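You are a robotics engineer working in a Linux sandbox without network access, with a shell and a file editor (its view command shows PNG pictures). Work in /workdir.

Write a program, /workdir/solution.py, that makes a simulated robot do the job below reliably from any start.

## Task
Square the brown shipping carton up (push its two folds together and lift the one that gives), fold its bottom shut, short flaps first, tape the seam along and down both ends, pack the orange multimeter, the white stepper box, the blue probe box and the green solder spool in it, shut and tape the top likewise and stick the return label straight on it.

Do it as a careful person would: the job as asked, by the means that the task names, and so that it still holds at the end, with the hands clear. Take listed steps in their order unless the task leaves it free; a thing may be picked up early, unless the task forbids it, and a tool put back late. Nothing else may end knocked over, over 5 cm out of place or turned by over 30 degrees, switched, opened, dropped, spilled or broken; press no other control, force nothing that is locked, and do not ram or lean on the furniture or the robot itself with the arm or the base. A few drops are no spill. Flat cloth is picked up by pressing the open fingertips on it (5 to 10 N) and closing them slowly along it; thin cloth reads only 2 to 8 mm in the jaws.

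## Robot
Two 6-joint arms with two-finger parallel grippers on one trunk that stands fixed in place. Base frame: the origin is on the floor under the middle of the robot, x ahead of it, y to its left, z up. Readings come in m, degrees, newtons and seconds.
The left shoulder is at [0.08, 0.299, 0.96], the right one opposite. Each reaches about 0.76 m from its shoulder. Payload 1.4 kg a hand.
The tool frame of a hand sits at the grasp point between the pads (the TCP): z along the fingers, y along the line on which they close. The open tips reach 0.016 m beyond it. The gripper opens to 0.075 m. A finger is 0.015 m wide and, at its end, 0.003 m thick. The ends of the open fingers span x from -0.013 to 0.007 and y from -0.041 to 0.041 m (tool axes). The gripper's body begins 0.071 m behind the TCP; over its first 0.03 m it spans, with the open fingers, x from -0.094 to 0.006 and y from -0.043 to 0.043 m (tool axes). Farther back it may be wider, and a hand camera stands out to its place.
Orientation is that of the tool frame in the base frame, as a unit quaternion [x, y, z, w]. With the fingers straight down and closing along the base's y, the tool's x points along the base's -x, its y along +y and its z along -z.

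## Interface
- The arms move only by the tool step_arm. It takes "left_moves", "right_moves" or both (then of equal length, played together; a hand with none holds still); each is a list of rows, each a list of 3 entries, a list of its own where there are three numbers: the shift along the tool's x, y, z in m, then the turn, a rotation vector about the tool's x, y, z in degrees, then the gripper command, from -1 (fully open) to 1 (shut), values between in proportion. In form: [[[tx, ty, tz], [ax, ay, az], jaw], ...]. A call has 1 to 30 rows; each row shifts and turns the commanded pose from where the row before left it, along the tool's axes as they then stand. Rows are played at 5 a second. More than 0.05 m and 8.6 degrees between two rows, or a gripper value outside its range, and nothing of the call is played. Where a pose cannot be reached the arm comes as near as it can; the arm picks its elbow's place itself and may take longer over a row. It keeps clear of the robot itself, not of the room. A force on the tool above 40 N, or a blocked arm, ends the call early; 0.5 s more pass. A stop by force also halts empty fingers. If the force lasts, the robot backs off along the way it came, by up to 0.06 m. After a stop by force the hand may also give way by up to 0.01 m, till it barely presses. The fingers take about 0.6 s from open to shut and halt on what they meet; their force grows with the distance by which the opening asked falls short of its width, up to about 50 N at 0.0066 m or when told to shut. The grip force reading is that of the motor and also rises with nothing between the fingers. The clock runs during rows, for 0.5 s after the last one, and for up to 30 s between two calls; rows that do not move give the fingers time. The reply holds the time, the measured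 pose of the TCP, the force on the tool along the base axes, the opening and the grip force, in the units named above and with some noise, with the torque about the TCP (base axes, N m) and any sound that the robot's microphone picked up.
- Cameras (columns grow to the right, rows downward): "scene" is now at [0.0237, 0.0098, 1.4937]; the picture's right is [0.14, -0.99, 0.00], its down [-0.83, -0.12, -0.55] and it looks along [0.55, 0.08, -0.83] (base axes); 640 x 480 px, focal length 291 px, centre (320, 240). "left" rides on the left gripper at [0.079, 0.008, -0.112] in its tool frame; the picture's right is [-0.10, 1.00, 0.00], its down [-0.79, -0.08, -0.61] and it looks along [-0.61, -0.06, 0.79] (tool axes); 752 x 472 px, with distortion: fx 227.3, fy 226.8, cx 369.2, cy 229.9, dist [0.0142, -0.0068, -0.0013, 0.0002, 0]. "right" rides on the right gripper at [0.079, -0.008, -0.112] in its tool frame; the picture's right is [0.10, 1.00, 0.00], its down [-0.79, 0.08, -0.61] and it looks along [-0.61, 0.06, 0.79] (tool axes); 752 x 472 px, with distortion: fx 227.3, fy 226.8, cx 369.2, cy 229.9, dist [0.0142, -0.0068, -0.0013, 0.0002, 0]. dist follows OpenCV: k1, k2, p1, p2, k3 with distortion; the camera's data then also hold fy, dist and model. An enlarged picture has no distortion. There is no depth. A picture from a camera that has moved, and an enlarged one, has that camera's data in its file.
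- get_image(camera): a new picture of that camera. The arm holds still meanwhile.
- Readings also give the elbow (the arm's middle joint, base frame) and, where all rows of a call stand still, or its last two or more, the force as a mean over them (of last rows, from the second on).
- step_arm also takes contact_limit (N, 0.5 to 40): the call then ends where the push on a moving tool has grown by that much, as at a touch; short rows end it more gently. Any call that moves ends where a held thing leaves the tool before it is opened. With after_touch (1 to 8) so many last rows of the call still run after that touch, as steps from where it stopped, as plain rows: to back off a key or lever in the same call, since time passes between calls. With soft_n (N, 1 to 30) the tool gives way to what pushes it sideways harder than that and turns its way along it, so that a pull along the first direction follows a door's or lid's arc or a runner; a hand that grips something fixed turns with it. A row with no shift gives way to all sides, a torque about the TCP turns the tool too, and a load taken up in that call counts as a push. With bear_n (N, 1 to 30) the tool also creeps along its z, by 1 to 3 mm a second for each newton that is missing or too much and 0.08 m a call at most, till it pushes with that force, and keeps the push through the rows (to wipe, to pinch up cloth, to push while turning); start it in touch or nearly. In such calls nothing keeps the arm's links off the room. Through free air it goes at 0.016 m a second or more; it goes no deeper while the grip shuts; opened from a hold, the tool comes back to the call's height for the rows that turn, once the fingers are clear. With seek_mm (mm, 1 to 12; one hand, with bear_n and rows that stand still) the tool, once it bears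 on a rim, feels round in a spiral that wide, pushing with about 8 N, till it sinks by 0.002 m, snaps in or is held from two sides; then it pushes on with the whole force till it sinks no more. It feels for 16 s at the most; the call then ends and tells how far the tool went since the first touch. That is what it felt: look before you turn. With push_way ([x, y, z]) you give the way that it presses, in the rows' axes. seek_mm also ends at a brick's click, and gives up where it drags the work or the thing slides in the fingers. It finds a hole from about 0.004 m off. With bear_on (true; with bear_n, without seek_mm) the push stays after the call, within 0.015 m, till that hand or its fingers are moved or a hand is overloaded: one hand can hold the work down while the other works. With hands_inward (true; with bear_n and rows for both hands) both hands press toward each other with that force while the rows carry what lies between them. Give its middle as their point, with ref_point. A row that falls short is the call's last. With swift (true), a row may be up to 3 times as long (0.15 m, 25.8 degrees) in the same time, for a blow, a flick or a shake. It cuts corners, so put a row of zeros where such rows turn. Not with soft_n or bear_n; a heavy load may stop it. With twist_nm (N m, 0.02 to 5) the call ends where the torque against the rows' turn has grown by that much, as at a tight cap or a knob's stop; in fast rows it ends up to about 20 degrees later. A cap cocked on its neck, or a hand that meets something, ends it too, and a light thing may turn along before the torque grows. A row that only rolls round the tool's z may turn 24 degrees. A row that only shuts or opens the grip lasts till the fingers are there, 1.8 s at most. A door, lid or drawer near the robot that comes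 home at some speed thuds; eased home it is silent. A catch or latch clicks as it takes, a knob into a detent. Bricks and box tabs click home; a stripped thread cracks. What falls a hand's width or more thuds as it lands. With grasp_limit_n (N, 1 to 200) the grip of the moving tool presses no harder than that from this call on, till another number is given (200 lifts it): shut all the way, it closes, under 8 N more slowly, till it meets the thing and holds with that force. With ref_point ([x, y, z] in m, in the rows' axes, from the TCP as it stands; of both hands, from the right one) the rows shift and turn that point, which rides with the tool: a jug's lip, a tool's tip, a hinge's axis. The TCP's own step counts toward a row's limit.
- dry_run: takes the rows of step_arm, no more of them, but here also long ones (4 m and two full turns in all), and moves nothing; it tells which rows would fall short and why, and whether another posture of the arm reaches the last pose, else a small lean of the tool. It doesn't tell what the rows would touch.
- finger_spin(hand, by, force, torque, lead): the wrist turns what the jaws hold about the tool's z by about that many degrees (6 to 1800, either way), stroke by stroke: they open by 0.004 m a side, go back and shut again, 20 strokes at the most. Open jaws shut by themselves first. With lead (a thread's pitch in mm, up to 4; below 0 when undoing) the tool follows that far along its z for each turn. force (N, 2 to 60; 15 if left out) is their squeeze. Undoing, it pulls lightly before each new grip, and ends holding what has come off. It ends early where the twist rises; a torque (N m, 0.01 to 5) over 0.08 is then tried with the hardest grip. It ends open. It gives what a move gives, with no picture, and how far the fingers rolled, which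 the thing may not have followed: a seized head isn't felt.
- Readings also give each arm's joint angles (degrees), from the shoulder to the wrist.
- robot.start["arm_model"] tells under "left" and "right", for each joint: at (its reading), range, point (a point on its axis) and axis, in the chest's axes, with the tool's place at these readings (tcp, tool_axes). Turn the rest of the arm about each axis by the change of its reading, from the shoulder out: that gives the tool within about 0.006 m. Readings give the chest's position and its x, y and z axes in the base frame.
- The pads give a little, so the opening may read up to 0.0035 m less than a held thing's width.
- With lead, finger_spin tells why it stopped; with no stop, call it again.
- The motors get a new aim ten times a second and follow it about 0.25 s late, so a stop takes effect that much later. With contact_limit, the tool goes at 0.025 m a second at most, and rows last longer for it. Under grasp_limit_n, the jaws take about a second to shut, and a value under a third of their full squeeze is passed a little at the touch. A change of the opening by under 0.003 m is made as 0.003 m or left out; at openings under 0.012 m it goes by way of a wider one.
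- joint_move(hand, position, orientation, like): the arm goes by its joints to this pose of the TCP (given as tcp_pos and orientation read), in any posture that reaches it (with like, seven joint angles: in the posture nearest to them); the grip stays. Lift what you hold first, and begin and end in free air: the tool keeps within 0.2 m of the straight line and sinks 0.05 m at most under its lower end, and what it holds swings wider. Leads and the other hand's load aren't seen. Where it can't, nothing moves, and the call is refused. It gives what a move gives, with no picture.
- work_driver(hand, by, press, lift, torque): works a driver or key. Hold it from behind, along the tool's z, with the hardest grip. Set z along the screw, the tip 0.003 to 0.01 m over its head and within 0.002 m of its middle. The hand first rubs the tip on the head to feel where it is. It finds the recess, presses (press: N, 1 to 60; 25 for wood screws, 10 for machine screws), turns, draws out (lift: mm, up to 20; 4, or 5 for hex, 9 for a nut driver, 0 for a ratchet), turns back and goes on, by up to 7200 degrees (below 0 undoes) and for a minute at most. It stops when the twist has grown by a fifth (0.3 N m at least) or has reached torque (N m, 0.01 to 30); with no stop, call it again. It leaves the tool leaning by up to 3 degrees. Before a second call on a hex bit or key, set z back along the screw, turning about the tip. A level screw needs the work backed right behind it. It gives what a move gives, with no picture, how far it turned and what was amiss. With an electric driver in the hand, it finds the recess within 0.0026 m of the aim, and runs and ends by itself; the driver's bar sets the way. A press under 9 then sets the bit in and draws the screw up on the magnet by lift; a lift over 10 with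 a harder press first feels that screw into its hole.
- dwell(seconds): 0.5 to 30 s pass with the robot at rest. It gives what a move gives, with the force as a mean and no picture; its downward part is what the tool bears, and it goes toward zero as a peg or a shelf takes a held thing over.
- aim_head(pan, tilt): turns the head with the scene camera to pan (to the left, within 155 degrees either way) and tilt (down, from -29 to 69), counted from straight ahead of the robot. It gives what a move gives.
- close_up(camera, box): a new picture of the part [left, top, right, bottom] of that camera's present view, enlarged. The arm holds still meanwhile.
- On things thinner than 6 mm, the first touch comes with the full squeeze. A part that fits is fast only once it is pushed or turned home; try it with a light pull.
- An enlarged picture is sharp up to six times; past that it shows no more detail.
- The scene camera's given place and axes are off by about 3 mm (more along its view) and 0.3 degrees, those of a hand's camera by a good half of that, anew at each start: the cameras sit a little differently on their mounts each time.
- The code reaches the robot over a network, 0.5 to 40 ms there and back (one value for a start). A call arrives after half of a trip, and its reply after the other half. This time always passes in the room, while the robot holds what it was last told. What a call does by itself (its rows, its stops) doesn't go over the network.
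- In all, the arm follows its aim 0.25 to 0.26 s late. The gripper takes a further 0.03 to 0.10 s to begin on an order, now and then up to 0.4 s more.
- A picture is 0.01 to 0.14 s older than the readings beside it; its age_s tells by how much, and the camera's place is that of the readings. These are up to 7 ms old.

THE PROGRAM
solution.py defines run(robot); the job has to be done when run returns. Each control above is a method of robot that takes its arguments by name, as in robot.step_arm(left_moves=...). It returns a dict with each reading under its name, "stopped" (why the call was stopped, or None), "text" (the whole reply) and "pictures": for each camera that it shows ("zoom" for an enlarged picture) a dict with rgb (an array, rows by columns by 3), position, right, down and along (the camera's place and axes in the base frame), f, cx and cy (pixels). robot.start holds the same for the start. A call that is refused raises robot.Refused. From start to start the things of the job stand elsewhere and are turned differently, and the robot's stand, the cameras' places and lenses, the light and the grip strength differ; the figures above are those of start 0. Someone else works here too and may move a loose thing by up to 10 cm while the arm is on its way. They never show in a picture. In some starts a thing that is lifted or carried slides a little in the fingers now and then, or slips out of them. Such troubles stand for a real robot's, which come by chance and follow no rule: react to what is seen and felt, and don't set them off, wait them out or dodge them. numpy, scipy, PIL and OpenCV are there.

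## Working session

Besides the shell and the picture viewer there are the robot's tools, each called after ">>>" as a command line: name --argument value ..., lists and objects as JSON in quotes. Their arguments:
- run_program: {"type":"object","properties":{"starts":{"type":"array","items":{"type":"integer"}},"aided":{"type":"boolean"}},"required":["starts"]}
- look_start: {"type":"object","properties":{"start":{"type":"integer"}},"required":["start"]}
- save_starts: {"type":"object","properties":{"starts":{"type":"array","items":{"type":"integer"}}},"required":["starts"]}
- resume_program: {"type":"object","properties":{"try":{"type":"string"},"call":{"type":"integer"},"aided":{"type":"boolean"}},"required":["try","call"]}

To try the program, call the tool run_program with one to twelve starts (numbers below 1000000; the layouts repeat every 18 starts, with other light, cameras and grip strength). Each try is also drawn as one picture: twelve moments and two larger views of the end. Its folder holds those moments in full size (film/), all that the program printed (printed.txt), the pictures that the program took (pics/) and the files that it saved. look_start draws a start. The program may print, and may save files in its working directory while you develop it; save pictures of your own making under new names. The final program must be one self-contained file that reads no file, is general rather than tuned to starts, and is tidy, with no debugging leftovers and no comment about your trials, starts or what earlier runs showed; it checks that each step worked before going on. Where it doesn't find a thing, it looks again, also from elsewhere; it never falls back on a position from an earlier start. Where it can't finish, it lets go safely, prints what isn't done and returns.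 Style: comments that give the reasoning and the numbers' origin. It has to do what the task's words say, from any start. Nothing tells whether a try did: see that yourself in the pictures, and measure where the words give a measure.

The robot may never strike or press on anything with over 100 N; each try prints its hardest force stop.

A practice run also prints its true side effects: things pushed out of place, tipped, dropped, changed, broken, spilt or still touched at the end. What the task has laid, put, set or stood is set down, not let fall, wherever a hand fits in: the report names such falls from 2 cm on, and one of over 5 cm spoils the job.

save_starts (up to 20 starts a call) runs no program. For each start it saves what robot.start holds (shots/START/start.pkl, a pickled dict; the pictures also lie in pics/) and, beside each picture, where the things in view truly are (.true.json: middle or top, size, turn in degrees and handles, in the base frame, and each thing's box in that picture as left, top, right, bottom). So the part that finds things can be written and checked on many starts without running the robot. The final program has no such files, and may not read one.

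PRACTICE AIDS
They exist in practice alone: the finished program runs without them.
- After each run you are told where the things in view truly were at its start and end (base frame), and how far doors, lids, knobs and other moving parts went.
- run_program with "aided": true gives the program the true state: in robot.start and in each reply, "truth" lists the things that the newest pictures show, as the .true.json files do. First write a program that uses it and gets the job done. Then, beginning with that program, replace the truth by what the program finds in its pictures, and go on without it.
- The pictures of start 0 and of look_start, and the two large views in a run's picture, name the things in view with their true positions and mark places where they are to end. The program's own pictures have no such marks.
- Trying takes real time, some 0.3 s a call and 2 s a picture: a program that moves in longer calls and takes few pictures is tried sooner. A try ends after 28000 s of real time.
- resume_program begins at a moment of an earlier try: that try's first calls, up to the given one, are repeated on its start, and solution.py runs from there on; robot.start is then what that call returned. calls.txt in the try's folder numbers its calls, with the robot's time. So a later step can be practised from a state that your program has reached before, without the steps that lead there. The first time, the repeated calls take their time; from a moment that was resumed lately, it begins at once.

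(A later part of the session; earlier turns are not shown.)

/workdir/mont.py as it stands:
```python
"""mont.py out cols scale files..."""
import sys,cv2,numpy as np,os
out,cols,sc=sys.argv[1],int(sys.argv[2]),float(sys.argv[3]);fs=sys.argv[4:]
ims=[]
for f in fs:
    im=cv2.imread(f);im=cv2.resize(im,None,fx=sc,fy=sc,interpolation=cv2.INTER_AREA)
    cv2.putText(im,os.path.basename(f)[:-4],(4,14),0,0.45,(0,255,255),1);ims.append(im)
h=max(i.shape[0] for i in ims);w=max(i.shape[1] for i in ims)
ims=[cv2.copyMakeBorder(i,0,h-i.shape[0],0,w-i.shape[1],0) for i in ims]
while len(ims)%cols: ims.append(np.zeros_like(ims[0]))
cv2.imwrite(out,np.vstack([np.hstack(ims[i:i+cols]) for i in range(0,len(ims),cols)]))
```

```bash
    roll([(end + 0.005, top + 0.002, -40), (end + 0.005, -0.012, -47)])
    roll([(end, -0.014, -47)] * 3, along=-4)
    roll([(end, leg, -47)] * 2, along=-4)
    # Backing off and lifting the gun draws the tape across its blade.
    roll([(end + 0.002, leg, -47)] * 2)
    roll([(end + 0.008, leg - 0.004, -47), (end + 0.035, leg, -30), (end + 0.05, -0.02, -10)])
    roll([(end + 0.05, 0.06, 5), (end + 0.05, 0.08, 5)], speed=0.01)
    lift_off(rig, "left", 0.05 * UP)
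    park(rig, "left")
    put_gun(rig, gun_rest(rig))
    box = see_carton(rig, "far", "near")
    need(min(box.far, box.near) > 78 and tape_seen(rig), "the tape does not hold the seam")
    note(rig, far=90.0, near=90.0)
E
cat > src/pack.py <<'E'
from tape import *

# Each item's place on the carton's floor (x, y), the sideways lean that keeps the hand off the flaps there, and the
# height from which it is let go so that the jaws have room to open.
SPOTS = {"multimeter": (0.022, 0.038, 10, 0.008), "stepper box": (-0.02, 0.04, -2, 0.01), "probe box": (0.036, -0.062, 18, 0.013), "spool": (-0.018, -0.042, 0, 0.012)}
# The hand fits into the carton only if it holds the item leaning away from its camera by about this much.
PACKING_LEANS = (-14, -12, -17)
GRASP_DEPTH = 0.014
# The probe box is taken this far from its middle so that it can reach the carton's end.
OFF_MIDDLE = {"probe box": 0.018}


def item_grasp(item, turn, lean, side):
    frame = item.T @ pose(R=rot(UP, turn))
    return leaning(frame, apply(frame, (0, -OFF_MIDDLE.get(item.name, 0), item.size[2] - GRASP_DEPTH)), lean, side)


def item_turns(item):
    return range(0, 360, 20 if item.name == "spool" else 90 if item.size[0] == item.size[1] else 180)


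def opening_for(item):
    return min(MAX_OPENING, item.size[0] + 0.02)


def choose_grasp(rig, hand, item, leans, sides=(0,)):
    ways = []
    for how in product(item_turns(item), leans, sides):
        T = item_grasp(item, *how)
        ways.append((0.1 * abs(how[1] - leans[0]) + 0.5 * abs(how[2]), hand, [T, shifted(T, 0.05 * UP)], how))
    return best_way(rig, ways, opening_for(item), skip=(item.name, "table"))


def take_item(rig, hand, name):
    """Pick the item up, with a grasp fit for packing if there is one, and tell the grasp."""
    def choose(item):
        how = choose_grasp(rig, hand, item, PACKING_LEANS) or choose_grasp(rig, hand, item, (0, 10, 20, 30), (0, -8, 8))
        need(how, "the %s cannot be reached" % name)
        return how

    chosen = []

    def above(item):
        chosen.append((item, choose(item)))
        return shifted(item_grasp(item, *chosen[-1][1]), 0.06 * UP)

    item = come_over(rig, hand, name, above, opening_for(rig.world[name]))
    how = chosen[-1][1]
    T = item_grasp(item, *how)
    rig.reach({hand: [shifted(T, 0.03 * UP), T]}, speed=0.015)
    need(abs(rig.shut(hand) - item.size[0]) < 0.005, "the %s hand has missed the %s" % (hand, name))
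    rig.arm[hand].load = item.blocks()[0].balls(T)
    del rig.world[name]
    rig.move({hand: shifted(T, 0.05 * UP)}, speed=0.015)
    return item, how


def still_held(rig, hand, item):
    need(abs(rig.width(hand) - item.size[0]) < 0.005, "the %s has slipped out" % item.name)


def lay_ready(rig, hand, item, how):
    """Set the item down where it can be taken again with a grasp that is fit for packing."""
    ways, others = [], loose_and_standing(rig.world)
    for x, y, yaw in product(np.arange(0.3, 0.51, 0.025), np.arange(0.17, 0.46, 0.035), range(0, 360, 30)):
        moved = replace(item, x=x, y=SIDE[hand] * y, yaw=yaw)
        poses = [shifted(item_grasp(moved, *grasp), up * UP) for grasp in (how, (how[0], PACKING_LEANS[0], 0)) for up in (0, 0.06)]
        if x > rig.table_edge + 0.035 and min(rig.arm[hand].margin(T) for T in poses) > 3 and apart(moved, others) > 0.02:
            ways.append((20 * np.hypot(moved.x - item.x, moved.y - item.y), hand, poses, moved))
    moved = best_way(rig, ways, opening_for(item), skip=("table",))
    need(moved, "there is no place to take the %s anew" % item.name)
    T = item_grasp(moved, *how)
    travel(rig, hand, shifted(T, 0.05 * UP), speed=0.03)
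    still_held(rig, hand, item)
    rig.reach({hand: shifted(T, 0.002 * UP)}, speed=0.015)
    rig.open(hand, item.size[0] + 0.012)
    rig.world[item.name] = moved
    rig.move({hand: shifted(T, 0.06 * UP)})


def way_in(box, item, lean):
    """From high over the carton to the item's place. The hand is longer than the carton is wide and its plate is
    as wide, so it comes in lengthwise, leaning towards the robot at first to stay within the arm's reach."""
    x, y, side, drop = SPOTS[item.name]
    end = np.sign(y)
    y -= end * OFF_MIDDLE.get(item.name, 0)
    z, over = 2 * CARD + item.size[2] - GRASP_DEPTH + drop, end * min(abs(y), 0.045)
    stations = ((0.02, over, 0.235, 32), (0.02, over, 0.18, 24), (0.015, over, 0.135, max(side, 14)), (0.7 * x, y, 0.085, side + 3), (x, y, z + 0.025, side), (x, y, z, side))
    return [leaning(box.T @ pose(R=rot(UP, 90 - 90 * end)), apply(box.T, (x, y, z - WALL)), lean, -end * side) for x, y, z, side in stations]


def nudge_multimeter(rig, hand, box):
    """Push it against the far wall, which makes room for the stepper box."""
    def fingers(x, z, side):
        return leaning(box.T, apply(box.T, (x, SPOTS["multimeter"][1], z - WALL)), -12, -side)

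    rig.move({hand: fingers(0.005, 0.065, 8)}, {hand: SHUT}, speed=0.012)
    rig.reach({hand: [fingers(-0.02, 0.06, 0), fingers(-0.02, 0.028, 2)]}, speed=0.01)
    rig.reach({hand: fingers(0.016, 0.028, 8)}, speed=0.005)
    rig.move({hand: fingers(0.005, 0.06, 8)}, speed=0.012)


def turn_open_carton(rig, place):
    box = see_carton(rig)
    if abs(box.yaw - place["yaw"]) > 6 or np.hypot(box.x - place["x"], box.y - place["y"]) > 0.015:
        pinch(rig, "left", lambda box: leaning(box.T, box.on_flap("near", 0, 0.048), 20), (0, 0, 0.06))
        slide(rig, "left", place)
        let_go(rig, "left", 0.06 * UP)
        park(rig, "left")
        see_carton(rig)


def pack(rig, name):
    hand = "left" if find(rig, name).y > 0 else "right"
    # The carton's length has to lie across the arm for the wrist to turn either way in it.
    turn_open_carton(rig, work_place(rig, -0.005, 0.015, -37.0 * SIDE[hand]))
    item, how = take_item(rig, hand, name)
    if how[1] not in PACKING_LEANS:
        lay_ready(rig, hand, item, how)
        item, how = take_item(rig, hand, name)
        need(how[1] in PACKING_LEANS, "the %s cannot be held as the carton needs it" % name)
    box = hover(rig, lambda box: {hand: (way_in(box, item, how[1])[0], 0.0)})
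    path = way_in(box, item, how[1])
    still_held(rig, hand, item)
    rig.reach({hand: path[1]}, speed=0.015)
    rig.move({hand: path[2:4]}, speed=0.012, turn=4)
    rig.reach({hand: path[4:]}, speed=0.01, turn=4)
    still_held(rig, hand, item)
    rig.open(hand, item.size[0] + 0.008)
    rig.move({hand: path[-2]}, speed=0.012)
    if name == "multimeter":
        nudge_multimeter(rig, hand, box)
    rig.move({hand: path[-3::-1]}, speed=0.015, turn=5)
    park(rig, hand)
E
cat > src/label.py <<'E'
from pack import *

# The fingertips take 13 mm of the label's free end; on the carton it lies this far to the far side of the seam.
LABEL_TIP, LABEL_OFFSET = 0.044, 0.028
# A level hand is beyond the wrist's range, and its lower finger would lie on the carton.
LABEL_PITCH = 22


def flat_hand(frame, back, up, pitch, side):
    """Jaws one above the other, pointing along the frame's x and pitched down, their tips back from its origin."""
    R = frame[:3, :3] @ rot(LEFT, pitch) @ axes(AHEAD, side * LEFT)
    return pose(apply(frame, (-back, 0, up)) - R @ vec(-0.0015, 0, 0.016), R)


def label_spot(box):
    return box.T @ pose((LABEL_OFFSET, 0, CARD / 2), rot(UP, -90))


def take_label(rig):
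    """Pinch the end that juts out of the feeder and peel the label off upwards. Tells the camera's side."""
    def path(feeder, pitch, side):
        # The jaws' middle plane passes through the peel bar, about which the free end bends.
        slope = np.tan(np.radians(pitch))
        stations = [(LABEL_TIP + 0.03, 0.047 * slope), (LABEL_TIP, 0.017 * slope), (0.054, 0.02), (0.07, 0.045), (0.075, 0.09)]
        return [flat_hand(feeder.T, back, up, pitch, side) for back, up in stations]

    chosen = []

    def before(feeder):
        ways = [(0.5 * (pitch - LABEL_PITCH) + side, "left", path(feeder, pitch, side), (pitch, side)) for pitch, side in product(range(LABEL_PITCH, 44, 3), (-1, 1))]
        chosen.append(best_way(rig, ways, 0.03, skip=("feeder",), enough=(8, 0.012)))
        need(chosen[-1], "the label cannot be reached")
        return shifted(path(feeder, *chosen[-1])[0], 0.02 * UP)

    find(rig, "feeder")
    poses = path(come_over(rig, "left", "feeder", before, 0.03), *chosen[-1])
    rig.reach({"left": poses[0]}, speed=0.015)
    rig.reach({"left": poses[1]}, speed=0.008)
    rig.shut("left")
    rig.move({"left": poses[2:]}, speed=0.006)
    side = chosen[-1][1]
    rig.arm["left"].load = np.array([(x, -side * y, z, 0.01) for x in (-0.03, 0.03) for y, z in ((0, 0.03), (0.008, 0.07), (0.025, 0.11))])
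    return side


def stick_label(rig):
    """Lower the label until its drooping end sticks, roll the rest down, hold it, draw the finger out and press it on."""
    def fingers(along, z):
        return leaning(label_spot(box), apply(label_spot(box), (along, 0, z)), 0, 0, 0) if style is None else \
            leaning(box.T, apply(label_spot(box), (along, 0, z)), *style)

    def dab(along):
        rig.move({"right": fingers(along, 0.012)}, speed=0.015, push={"right": NO_PUSH})
        rig.reach({"right": fingers(along, 0.005)}, within=0.003)
        rig.move({"right": [fingers(along, 0)] * 4}, speed=0.005, push={"right": -6 * UP})

    side = take_label(rig)
    see_carton(rig)
    box = hover(rig, lambda box: {"left": (flat_hand(label_spot(box), 0.027, 0.085, LABEL_PITCH, side), 0.0)})
    rig.settle("left")
    # The label may sit askew in the jaws: the hand is put off by as much the other way.
    spot = label_spot(box) @ inv(see_held_label(rig, label_spot(box) @ pose((LABEL_TIP - 0.027, 0, 0))))

    def holding(back, up):
        return flat_hand(spot, back, up, LABEL_PITCH, side)

    # The droop shortens the label by 17 mm, which the hand gives back as it comes down.
    rig.reach({"left": [holding(0.027, 0.085), holding(0.027, 0.068)]}, speed=0.008)
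    rig.reach({"left": [holding(0.027, 0.055), holding(0.034, 0.04), holding(0.04, 0.025), holding(LABEL_TIP, 0.007)]}, speed=0.005)
    rig.arm["left"].load = np.zeros((0, 4))
    stations = (0.02, 0.035, 0.049, 0.005, -0.01, -0.024, -0.037, -0.05)
    ways = []
    for style in product((-25, -15, -35), (-10, -20, 0, -30), (180, 0)):
        ways.append((0.1 * abs(style[0] + 25) + 0.2 * abs(style[1]), "right", [fingers(along, z) for along, z in ((0.049, 0.04), (0.049, 0), (0, 0))], style))
    style = best_way(rig, ways, 0.05, skip=("carton",))
    need(style, "the right hand cannot press the label")
    rig.arm["right"].push_at = TIP
    travel(rig, "right", fingers(stations[0], 0.04), jaw_for(0.05))
    dab(stations[0])
    rig.open("left", 0.006)
    rig.move({"left": [holding(0.06, 0.011), holding(0.08, 0.02)]}, speed=0.004)
    rig.move({"left": holding(0.1, 0.08)})
    park(rig, "left")
    for last, along in zip(stations, stations[1:]):
        rig.move({"right": [fingers(last, 0.004), fingers(last, 0.012)]}, speed=0.008, push={"right": NO_PUSH})
        dab(along)
    lift_off(rig, "right", 0.06 * UP)
    park(rig, "right")
    print("the label is %.1f degrees off the seam" % label_turn(rig))
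E
python3 - <<'E'
s=open('/workdir/src/label.py').read()
s=s.replace('''        return leaning(label_spot(box), apply(label_spot(box), (along, 0, z)), 0, 0, 0) if style is None else \\
            leaning(box.T, apply(label_spot(box), (along, 0, z)), *style)''','''        return leaning(box.T, apply(label_spot(box), (along, 0, z)), *style)''')
open('/workdir/src/label.py','w').write(s)
E
```

```text
(no output)
```

```bash
cd /workdir && ls && wc -l src/*.py && cat b.sh build.py last.sh
```

```text
b.sh
boxfit.py
build.py
dev.py
exp
fitm.py
fitm2.py
handview.py
kin_test.py
last.sh
lay.py
match.py
mont.py
o0.txt
o1.txt
old
pfit.py
pics
runs
sfm.py
shots
solution.py
src
src_old1
start0
stiff.py
t1.py
t10.py
t11.py
t12.py
t13.py
t14.py
t15.py
t16.py
t17.py
t18.py
t19.py
t2.py
t20.py
t21.py
t22.py
t3.py
t4.py
t5.py
t6.py
t7.py
t8.py
t9.py
truthtab.py
tt2.py
world.py
   63 src/body.py
  104 src/calib.py
   61 src/carton.py
   78 src/devkit.py
  120 src/flaps.py
  119 src/kin.py
   88 src/label.py
  134 src/pack.py
  269 src/rig.py
   86 src/route.py
  266 src/shape.py
  110 src/sight.py
  160 src/tape.py
   73 src/things.py
 1731 total
#!/bin/bash
cd /workdir; python3 build.py kin rig calib body carton sight route flaps devkit exp/tlib.py "$@"
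"""Concatenate src parts into solution.py:  python3 build.py part1 part2 ..."""
import sys,re,os
parts=sys.argv[1:]
names=[os.path.basename(f)[:-3] for f in os.listdir('src') if f.endswith('.py')]
out=[]
for p in parts:
    f=p if p.endswith('.py') else f'src/{p}.py'
    t=open(f).read()
    t=re.sub(r'^from (%s) import .*\n'%'|'.join(names),'',t,flags=re.M)
    out.append(t.strip('\n'))
open('solution.py','w').write('\n\n\n'.join(out)+'\n')
compile(open('solution.py').read(),'solution.py','exec')
#!/bin/bash
# show the log of the last run and make a montage of its snaps
d=$(ls -d /workdir/runs/* | tail -1); echo $d; cat $d/log.txt; tail -5 $d/printed.txt
cd /workdir; rm -f pics/m.png; f=$(ls -tr $d/s_*.png 2>/dev/null | sort); [ -n "$f" ] && python3 mont.py pics/m.png ${1:-3} ${2:-0.7} $f
```

```bash
cd /workdir && cat src/kin.py src/rig.py
```

```text
from dataclasses import dataclass, replace
from itertools import product

import cv2
import numpy as np
from scipy.spatial.distance import cdist
from scipy.spatial.transform import Rotation

AHEAD, LEFT, UP = np.eye(3)
SIDE = {"left": 1.0, "right": -1.0}


def vec(*values):
    return np.array(values, float)


def unit(v):
    return np.asarray(v, float) / np.linalg.norm(v)


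def rot(axis, degrees):
    return Rotation.from_rotvec(unit(axis) * np.radians(degrees)).as_matrix()


def rotvec(R):
    return np.degrees(Rotation.from_matrix(R).as_rotvec())


def wrap(angle, period=360.0):
    return (angle + period / 2) % period - period / 2


def pose(p=(0, 0, 0), R=None):
    T = np.eye(4)
    T[:3, 3] = p
    if R is not None:
        T[:3, :3] = R
    return T


def inv(T):
    return pose(-T[:3, :3].T @ T[:3, 3], T[:3, :3].T)


def apply(T, points):
    return np.asarray(points, float) @ T[:3, :3].T + T[:3, 3]


def shifted(T, shift):
    return pose(shift) @ T


def axes(z, x):
    """Tool axes with the fingers along z and the camera's side (+x) as near to x as may be."""
    z = unit(z)
    x = unit(np.asarray(x, float) - z * (z @ np.asarray(x, float)))
    return np.column_stack([x, np.cross(z, x), z])


def blend(A, B, s):
    turn = Rotation.from_matrix(A[:3, :3].T @ B[:3, :3]).as_rotvec()
    return pose(A[:3, 3] + s * (B[:3, 3] - A[:3, 3]), A[:3, :3] @ Rotation.from_rotvec(turn * s).as_matrix())


# Link lengths and joint ranges, read from robot.start["arm_model"] (the same for both arms).
UPPER_ARM, FOREARM, FOREARM_RISE, WRIST_LINK, HAND, HAND_OFFSET = 0.264, 0.245, 0.060, 0.074, 0.1663, 0.044
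SHOULDER_Z, YAW_AXIS_X, YAW_AXIS_Y, SHOULDER_AHEAD = 0.96, 0.06, 0.30, 0.02
JOINT_LOW = vec(-148, -88, 2, -88, 2, -118)
JOINT_HIGH = vec(173, 118, 175, 88, 178, 118)


def links(hand, q):
    """Frames of the six joints (each after its turn) and of the tool, for joint angles q."""
    s = SIDE[hand]
    steps = [((YAW_AXIS_X, s * YAW_AXIS_Y, SHOULDER_Z), (0, 0, -s), q[0]),
             ((SHOULDER_AHEAD, 0, 0), (0, 1, 0), q[1]),
             ((0, 0, UPPER_ARM), (0, 1, 0), q[2] - 90),
             ((FOREARM, 0, FOREARM_RISE), (0, 1, 0), q[3]),
             ((WRIST_LINK, 0, 0), (0, 0, s), q[4] - 90),
             ((0, 0, 0), (-s, 0, 0), q[5])]
    T, frames = np.eye(4), []
    for offset, axis, angle in steps:
        T = T @ pose(offset, rot(axis, angle))
        frames.append(T)
    frames.append(T @ pose((HAND, 0, -HAND_OFFSET), axes((1, 0, 0), (0, 0, -1))))
    return frames


def solve_joints(hand, T):
    """Joint angles (elbow up) for a tool pose, and their least distance from a limit in degrees."""
    s = SIDE[hand]
    R = T[:3, :3]
    wrist = apply(T, (-HAND_OFFSET, 0, -HAND)) - vec(YAW_AXIS_X, s * YAW_AXIS_Y, SHOULDER_Z)
    yaw = np.degrees(np.arctan2(wrist[1], wrist[0]))
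    back = rot(UP, -yaw)
    z = back @ R[:, 2]
    pitch = np.degrees(np.arctan2(-z[2], z[0]))
    pitch += 360 * (pitch < -120)
    swing = np.degrees(np.arcsin(np.clip(z[1], -1, 1)))
    x = (rot((0, 1, 0), pitch) @ rot(UP, swing)).T @ back @ R[:, 0]
    roll = np.degrees(np.arctan2(x[1], -x[2]))
    ahead = np.hypot(*wrist[:2]) - SHOULDER_AHEAD - WRIST_LINK * np.cos(np.radians(pitch))
    above = wrist[2] + WRIST_LINK * np.sin(np.radians(pitch))
    fore, reach = np.hypot(FOREARM, FOREARM_RISE), np.hypot(ahead, above)
    cos_elbow = (reach ** 2 - UPPER_ARM ** 2 - fore ** 2) / (2 * UPPER_ARM * fore)
    bend = np.arccos(np.clip(cos_elbow, -1, 1))
    q2 = np.degrees(np.arctan2(ahead, above) - np.arctan2(fore * np.sin(bend), UPPER_ARM + fore * np.cos(bend)))
    q3 = np.degrees(bend + np.arctan2(FOREARM_RISE, FOREARM))
    q = vec(-s * yaw, q2, q3, pitch - q2 - q3 + 90, 90 + s * swing, -s * roll)
    stretch = np.degrees(bend) - 15 if cos_elbow < 1 else -15 - 1000 * (reach - UPPER_ARM - fore)
    return q, min(np.min(q - JOINT_LOW), np.min(JOINT_HIGH - q), stretch)


def joint_torques(hand, q, point, force):
    """The torque at each joint (N m) that makes the tool exert a force at a point given in the tool frame."""
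    frames, s = links(hand, q), SIDE[hand]
    at = apply(frames[-1], point)
    own_axes = ((0, 0, -s), (0, 1, 0), (0, 1, 0), (0, 1, 0), (0, 0, s), (-s, 0, 0))
    return np.array([(T[:3, :3] @ axis) @ np.cross(at - T[:3, 3], force) for T, axis in zip(frames, own_axes)])
from kin import *

HANDS = ("left", "right")
OPEN, SHUT = -1.0, 1.0
MAX_OPENING = 0.075
TABLE = 0.74

# Joint friction leaves each motor this many degrees short of its command; the gears' play loses a little more.
DEAD_BAND = vec(0.5, 1.5, 1.0, 1.35, 0.9, 0.8)
SAG = vec(0, -0.25, -0.2, 0, 0, 0)
STIFFNESS = np.radians(vec(80, 80, 80, 10, 10, 10))  # N m per degree
PLAY = vec(0.2, 0.07, 0.03, 0.05, 0.08, 0.06)
TIP = vec(0, 0, 0.016)
NO_PUSH = np.zeros(3)


def jaw_for(width):
    return float(np.clip(1 - 2 * width / MAX_OPENING, -1, 1))


class Failed(Exception):
    """A step that cannot be finished."""


def need(condition, otherwise):
    if not condition:
        raise Failed(otherwise)


class Camera:
    """A picture with its pinhole model (the lens distortion is taken out)."""

    def __init__(self, picture):
        self.rgb = np.ascontiguousarray(picture["rgb"])
        self.K = np.array([[picture["f"], 0, picture["cx"] - 0.5], [0, picture.get("fy", picture["f"]), picture["cy"] - 0.5], [0, 0, 1.0]])
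        if picture.get("dist") is not None and np.any(picture["dist"]):
            self.rgb = cv2.undistort(self.rgb, self.K, np.asarray(picture["dist"], float))
        R = np.column_stack([picture["right"], picture["down"], picture["along"]])
        self.T = pose(picture["position"], Rotation.from_matrix(R).as_matrix())

    def project(self, points):
        c = apply(inv(self.T), points) @ self.K.T
        return c[..., :2] / np.maximum(c[..., 2:], 1e-6)

    def own_rays(self, pixels):
        pixels = np.asarray(pixels, float)
        rays = np.concatenate([pixels, np.ones(pixels.shape[:-1] + (1,))], -1) @ np.linalg.inv(self.K).T
        return rays / np.linalg.norm(rays, axis=-1, keepdims=True)

    def rays(self, pixels):
        return self.own_rays(pixels) @ self.T[:3, :3].T

    def on_plane(self, pixels, point, normal=UP):
        rays = self.rays(pixels)
        return self.T[:3, 3] + rays * (((np.asarray(point) - self.T[:3, 3]) @ normal) / (rays @ normal))[..., None]

    def at_height(self, pixels, z):
        return self.on_plane(pixels, (0, 0, z))


def small_pose(x):
    """A pose from a shift (m) and a rotation vector (degrees)."""
    return pose(x[:3], Rotation.from_rotvec(np.radians(x[3:6])).as_matrix())


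class Arm:
    """One arm: its errors (found by calibrate) and what it was last told."""

    def __init__(self, hand, aim):
        self.hand = hand
        self.zero, self.base, self.mount = np.zeros(6), np.zeros(3), np.eye(4)
        self.aim, self.goal, self.jaw = aim, aim, OPEN
        self.heading, self.trim = np.zeros(6), np.zeros(6)
        self.push, self.push_at, self.weight, self.weight_at, self.bend = np.zeros(3), TIP, 0.0, TIP, np.zeros(6)
        self.load = np.zeros((0, 4))

    def true_pose(self, q, heading):
        return pose(self.base) @ links(self.hand, q + self.zero - PLAY * heading)[-1]

    def joints_for(self, T):
        return solve_joints(self.hand, pose(-self.base) @ T)[0] - self.zero

    def margin(self, T):
        """Degrees that the tightest joint has to spare at this true pose."""
        q, spare = solve_joints(self.hand, pose(-self.base) @ T)
        q = q - self.zero
        return min(spare + 6, np.min(q - JOINT_LOW), np.min(JOINT_HIGH - q))

    def command_for(self, T, push):
        """The pose to command so that the tool comes to rest at T: each joint is led by its dead band."""
        q = self.joints_for(T)
        change = q - self.joints_for(self.goal)
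        self.heading = np.clip(self.heading + change / 0.15, -1, 1)
        self.trim = self.trim * np.exp(-np.abs(change).max() / 30)
        self.goal, self.push = T, push
        torque = joint_torques(self.hand, q, self.push_at, self.push) + joint_torques(self.hand, q, self.weight_at, self.weight * UP)
        self.bend = torque / STIFFNESS
        q = q + (DEAD_BAND + PLAY) * self.heading + SAG + self.bend + self.trim
        return links(self.hand, np.clip(q, JOINT_LOW + 0.5, JOINT_HIGH - 0.5))[-1]


class Rig:
    """The robot, moved and read in true base-frame poses."""

    def __init__(self, robot):
        self.robot, self.reply = robot, robot.start
        self.arm = {h: Arm(h, self.read(h)) for h in HANDS}
        self.head_mount, self.offset = np.eye(4), np.zeros(3)
        self.world = {}

    def read(self, hand):
        return pose(self.reply[hand + "_tcp_pos"], Rotation.from_quat(self.reply[hand + "_orientation"]).as_matrix())

    def joints(self, hand):
        return np.array(self.reply[hand + "_joint angles"])[[0, 1, 3, 4, 5, 6]]

    def lag(self, hand):
        return solve_joints(hand, self.arm[hand].aim)[0] - self.joints(hand)

    def at(self, hand):
        """Where the tool truly is."""
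        q = solve_joints(hand, self.read(hand))[0]
        return self.arm[hand].true_pose((q + self.joints(hand)) / 2, np.tanh(2 * self.lag(hand) / DEAD_BAND))

    def goal(self, hand):
        return self.arm[hand].goal

    def miss(self, hand):
        """How far the point that does the pushing is from where it should be."""
        return apply(self.at(hand), self.arm[hand].push_at) - apply(self.goal(hand), self.arm[hand].push_at)

    def force(self, hand):
        return np.array(self.reply.get(hand + "_mean force", self.reply[hand + "_wrist_force"]))

    def width(self, hand):
        return self.reply[hand + "_width"]

    def move(self, paths, jaws=None, speed=0.03, turn=6.0, push=None, may_stop=False):
        """Move each hand straight through its poses (equally many), speed metres and turn degrees a row at most,
        while the force that it exerts changes to push."""
        paths = {h: [p] if np.ndim(p) == 2 else list(p) for h, p in paths.items()}
        for h, jaw in (jaws or {}).items():
            self.arm[h].jaw = jaw
        fine, shares = self.subdivide({h: [self.goal(h)] + paths[h] for h in paths}, speed, turn)
        aims = {}
        for h in paths:
            arm, count = self.arm[h], len(paths[h])
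            wanted = np.asarray((push or {}).get(h, arm.push), float)
            pushes = np.linspace(arm.push, wanted, count + 1) if wanted.ndim == 1 else np.vstack([arm.push, wanted])
            pushes = np.column_stack([np.interp(shares, range(count + 1), part) for part in pushes.T])
            aims[h] = [arm.aim] + [arm.command_for(T, force) for T, force in zip(fine[h], pushes)]
        rows = self.subdivide(aims, 0.049, 8.4)[0]
        for first in range(0, len(next(iter(rows.values()))), 30):
            moves = {}
            for h in rows:
                arm = self.arm[h]
                moves[h + "_moves"] = []
                for T in rows[h][first:first + 30]:
                    step, arm.aim = inv(arm.aim) @ T, T
                    moves[h + "_moves"].append([step[:3, 3].tolist(), rotvec(step[:3, :3]).tolist(), arm.jaw])
            self.reply = self.robot.step_arm(**moves)
            if self.reply["stopped"]:
                for h in rows:
                    self.restart(h)
                need(may_stop, self.reply["stopped"])
                return False
            for h in rows:
                if h + " hand out of reach" in self.reply["text"]:
                    self.go_to_aim(h)
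        return True

    @staticmethod
    def subdivide(paths, speed, turn):
        fine, shares = {h: [] for h in paths}, []
        for k in range(1, len(next(iter(paths.values())))):
            gaps = [inv(path[k - 1]) @ path[k] for path in paths.values()]
            count = max(max(np.linalg.norm(g[:3, 3]) / speed, np.linalg.norm(rotvec(g[:3, :3])) / turn) for g in gaps)
            count = max(1, int(np.ceil(count - 1e-6)))
            for h, path in paths.items():
                fine[h] += [blend(path[k - 1], path[k], (i + 1) / count) for i in range(count)]
            shares += [k - 1 + (i + 1) / count for i in range(count)]
        return fine, shares

    def restart(self, hand):
        """After a stop the robot goes on from where the tool stands."""
        arm = self.arm[hand]
        arm.aim = self.read(hand)
        arm.goal, arm.heading, arm.trim, arm.push = self.at(hand), np.zeros(6), np.zeros(6), np.zeros(3)

    def reach(self, paths, jaws=None, within=0.0015, **options):
        """Move as above, ease to a halt, and trim the commands until the tools stand at their goals."""
        paths = {h: [self.goal(h)] + ([p] if np.ndim(p) == 2 else list(p)) for h, p in paths.items()}
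        length = max(max(np.linalg.norm(p[-1][:3, 3] - p[-2][:3, 3]) for p in paths.values()), 1e-6)
        ease = [1 - left / length for left in (0.025, 0.01, 0.003) if left < 0.8 * length] + [1, 1]
        self.move({h: p[1:-1] + [blend(p[-2], p[-1], s) for s in ease] for h, p in paths.items()}, jaws, **options)
        self.settle(*paths, within=within)

    def settle(self, *hands, within=0.0015, tries=3):
        for _ in range(tries):
            off = [h for h in hands if np.linalg.norm(self.at(h)[:3, 3] - self.goal(h)[:3, 3]) > within]
            if not off:
                break
            for h in off:
                arm = self.arm[h]
                miss = arm.joints_for(arm.goal) - arm.joints_for(self.at(h))
                # A joint that has to go on gets its miss added; one that has to turn back first crosses its dead band.
                lag, far = self.lag(h) - SAG - arm.bend, np.abs(miss) > 0.1
                onward = lag * np.sign(miss) > 0.6 * DEAD_BAND
                change = np.where(far, np.where(onward, miss, miss + 0.9 * DEAD_BAND * np.sign(miss) - lag), 0)
                heading = np.where(far, np.sign(miss), arm.heading)
                arm.trim = np.clip(arm.trim + change - (DEAD_BAND + PLAY) * (heading - arm.heading), -3, 3)
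                arm.heading = heading
            self.move({h: [self.goal(h)] * 3 for h in off})

    def swing(self, hand, T):
        """A long way through free air, by the joints."""
        arm = self.arm[hand]
        arm.trim = np.zeros(6)
        arm.aim = arm.command_for(T, np.zeros(3))
        self.go_to_aim(hand)

    def go_to_aim(self, hand):
        """Rows are relative, so one that falls short spoils all later ones until the pose is given outright."""
        aim = self.arm[hand].aim
        self.reply = self.robot.joint_move(hand=hand, position=aim[:3, 3].tolist(), orientation=Rotation.from_matrix(aim[:3, :3]).as_quat().tolist(),
                                           like=np.insert(solve_joints(hand, aim)[0], 2, 0.0).tolist())
        if self.reply["stopped"]:
            self.restart(hand)
            raise Failed(self.reply["stopped"])

    def shift_frame(self, shift):
        """Count all places from now on as this much farther along the base's axes."""
        self.offset = self.offset + shift
        for arm in self.arm.values():
            arm.base, arm.goal = arm.base + shift, pose(shift) @ arm.goal

    def press(self, pushes, rows=3, **options):
        """Stay in place and change the forces that the hands exert."""
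        return self.move({h: [self.goal(h)] * rows for h in pushes}, push=pushes, **options)

    def shut(self, hand):
        """Shut the jaws (they take up to 1.1 s) and give the width of what they hold."""
        self.move({hand: [self.goal(hand)] * 6}, {hand: SHUT})
        return self.width(hand)

    def open(self, hand, width):
        """Open the jaws; the first call may end early as the held thing leaves them."""
        for may_stop in (True, False):
            if self.move({hand: [self.goal(hand)] * 3}, {hand: jaw_for(width)}, may_stop=may_stop):
                break
        self.arm[hand].load, self.arm[hand].weight = np.zeros((0, 4)), 0.0

    def look(self, name, box=None):
        """A picture, or an enlarged part of it, with the camera's true pose."""
        if box is None:
            cam = Camera(self.robot.get_image(camera=name)["pictures"][name])
        else:
            cam = Camera(self.robot.close_up(camera=name, box=[int(round(v)) for v in box])["pictures"]["zoom"])
        if name == "scene":
            cam.T = pose(self.offset) @ cam.T @ self.head_mount
        else:
            cam.T = self.at(name) @ inv(self.read(name)) @ cam.T @ self.arm[name].mount
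        return cam


def tool(tip, along, camera_side=(-1, 0, -1), lead=0.016):
    """The tool pose that puts the fingertips (lead beyond the TCP) at tip, pointing along."""
    R = axes(along, camera_side)
    return pose(np.asarray(tip, float) - lead * R[:, 2], R)
```

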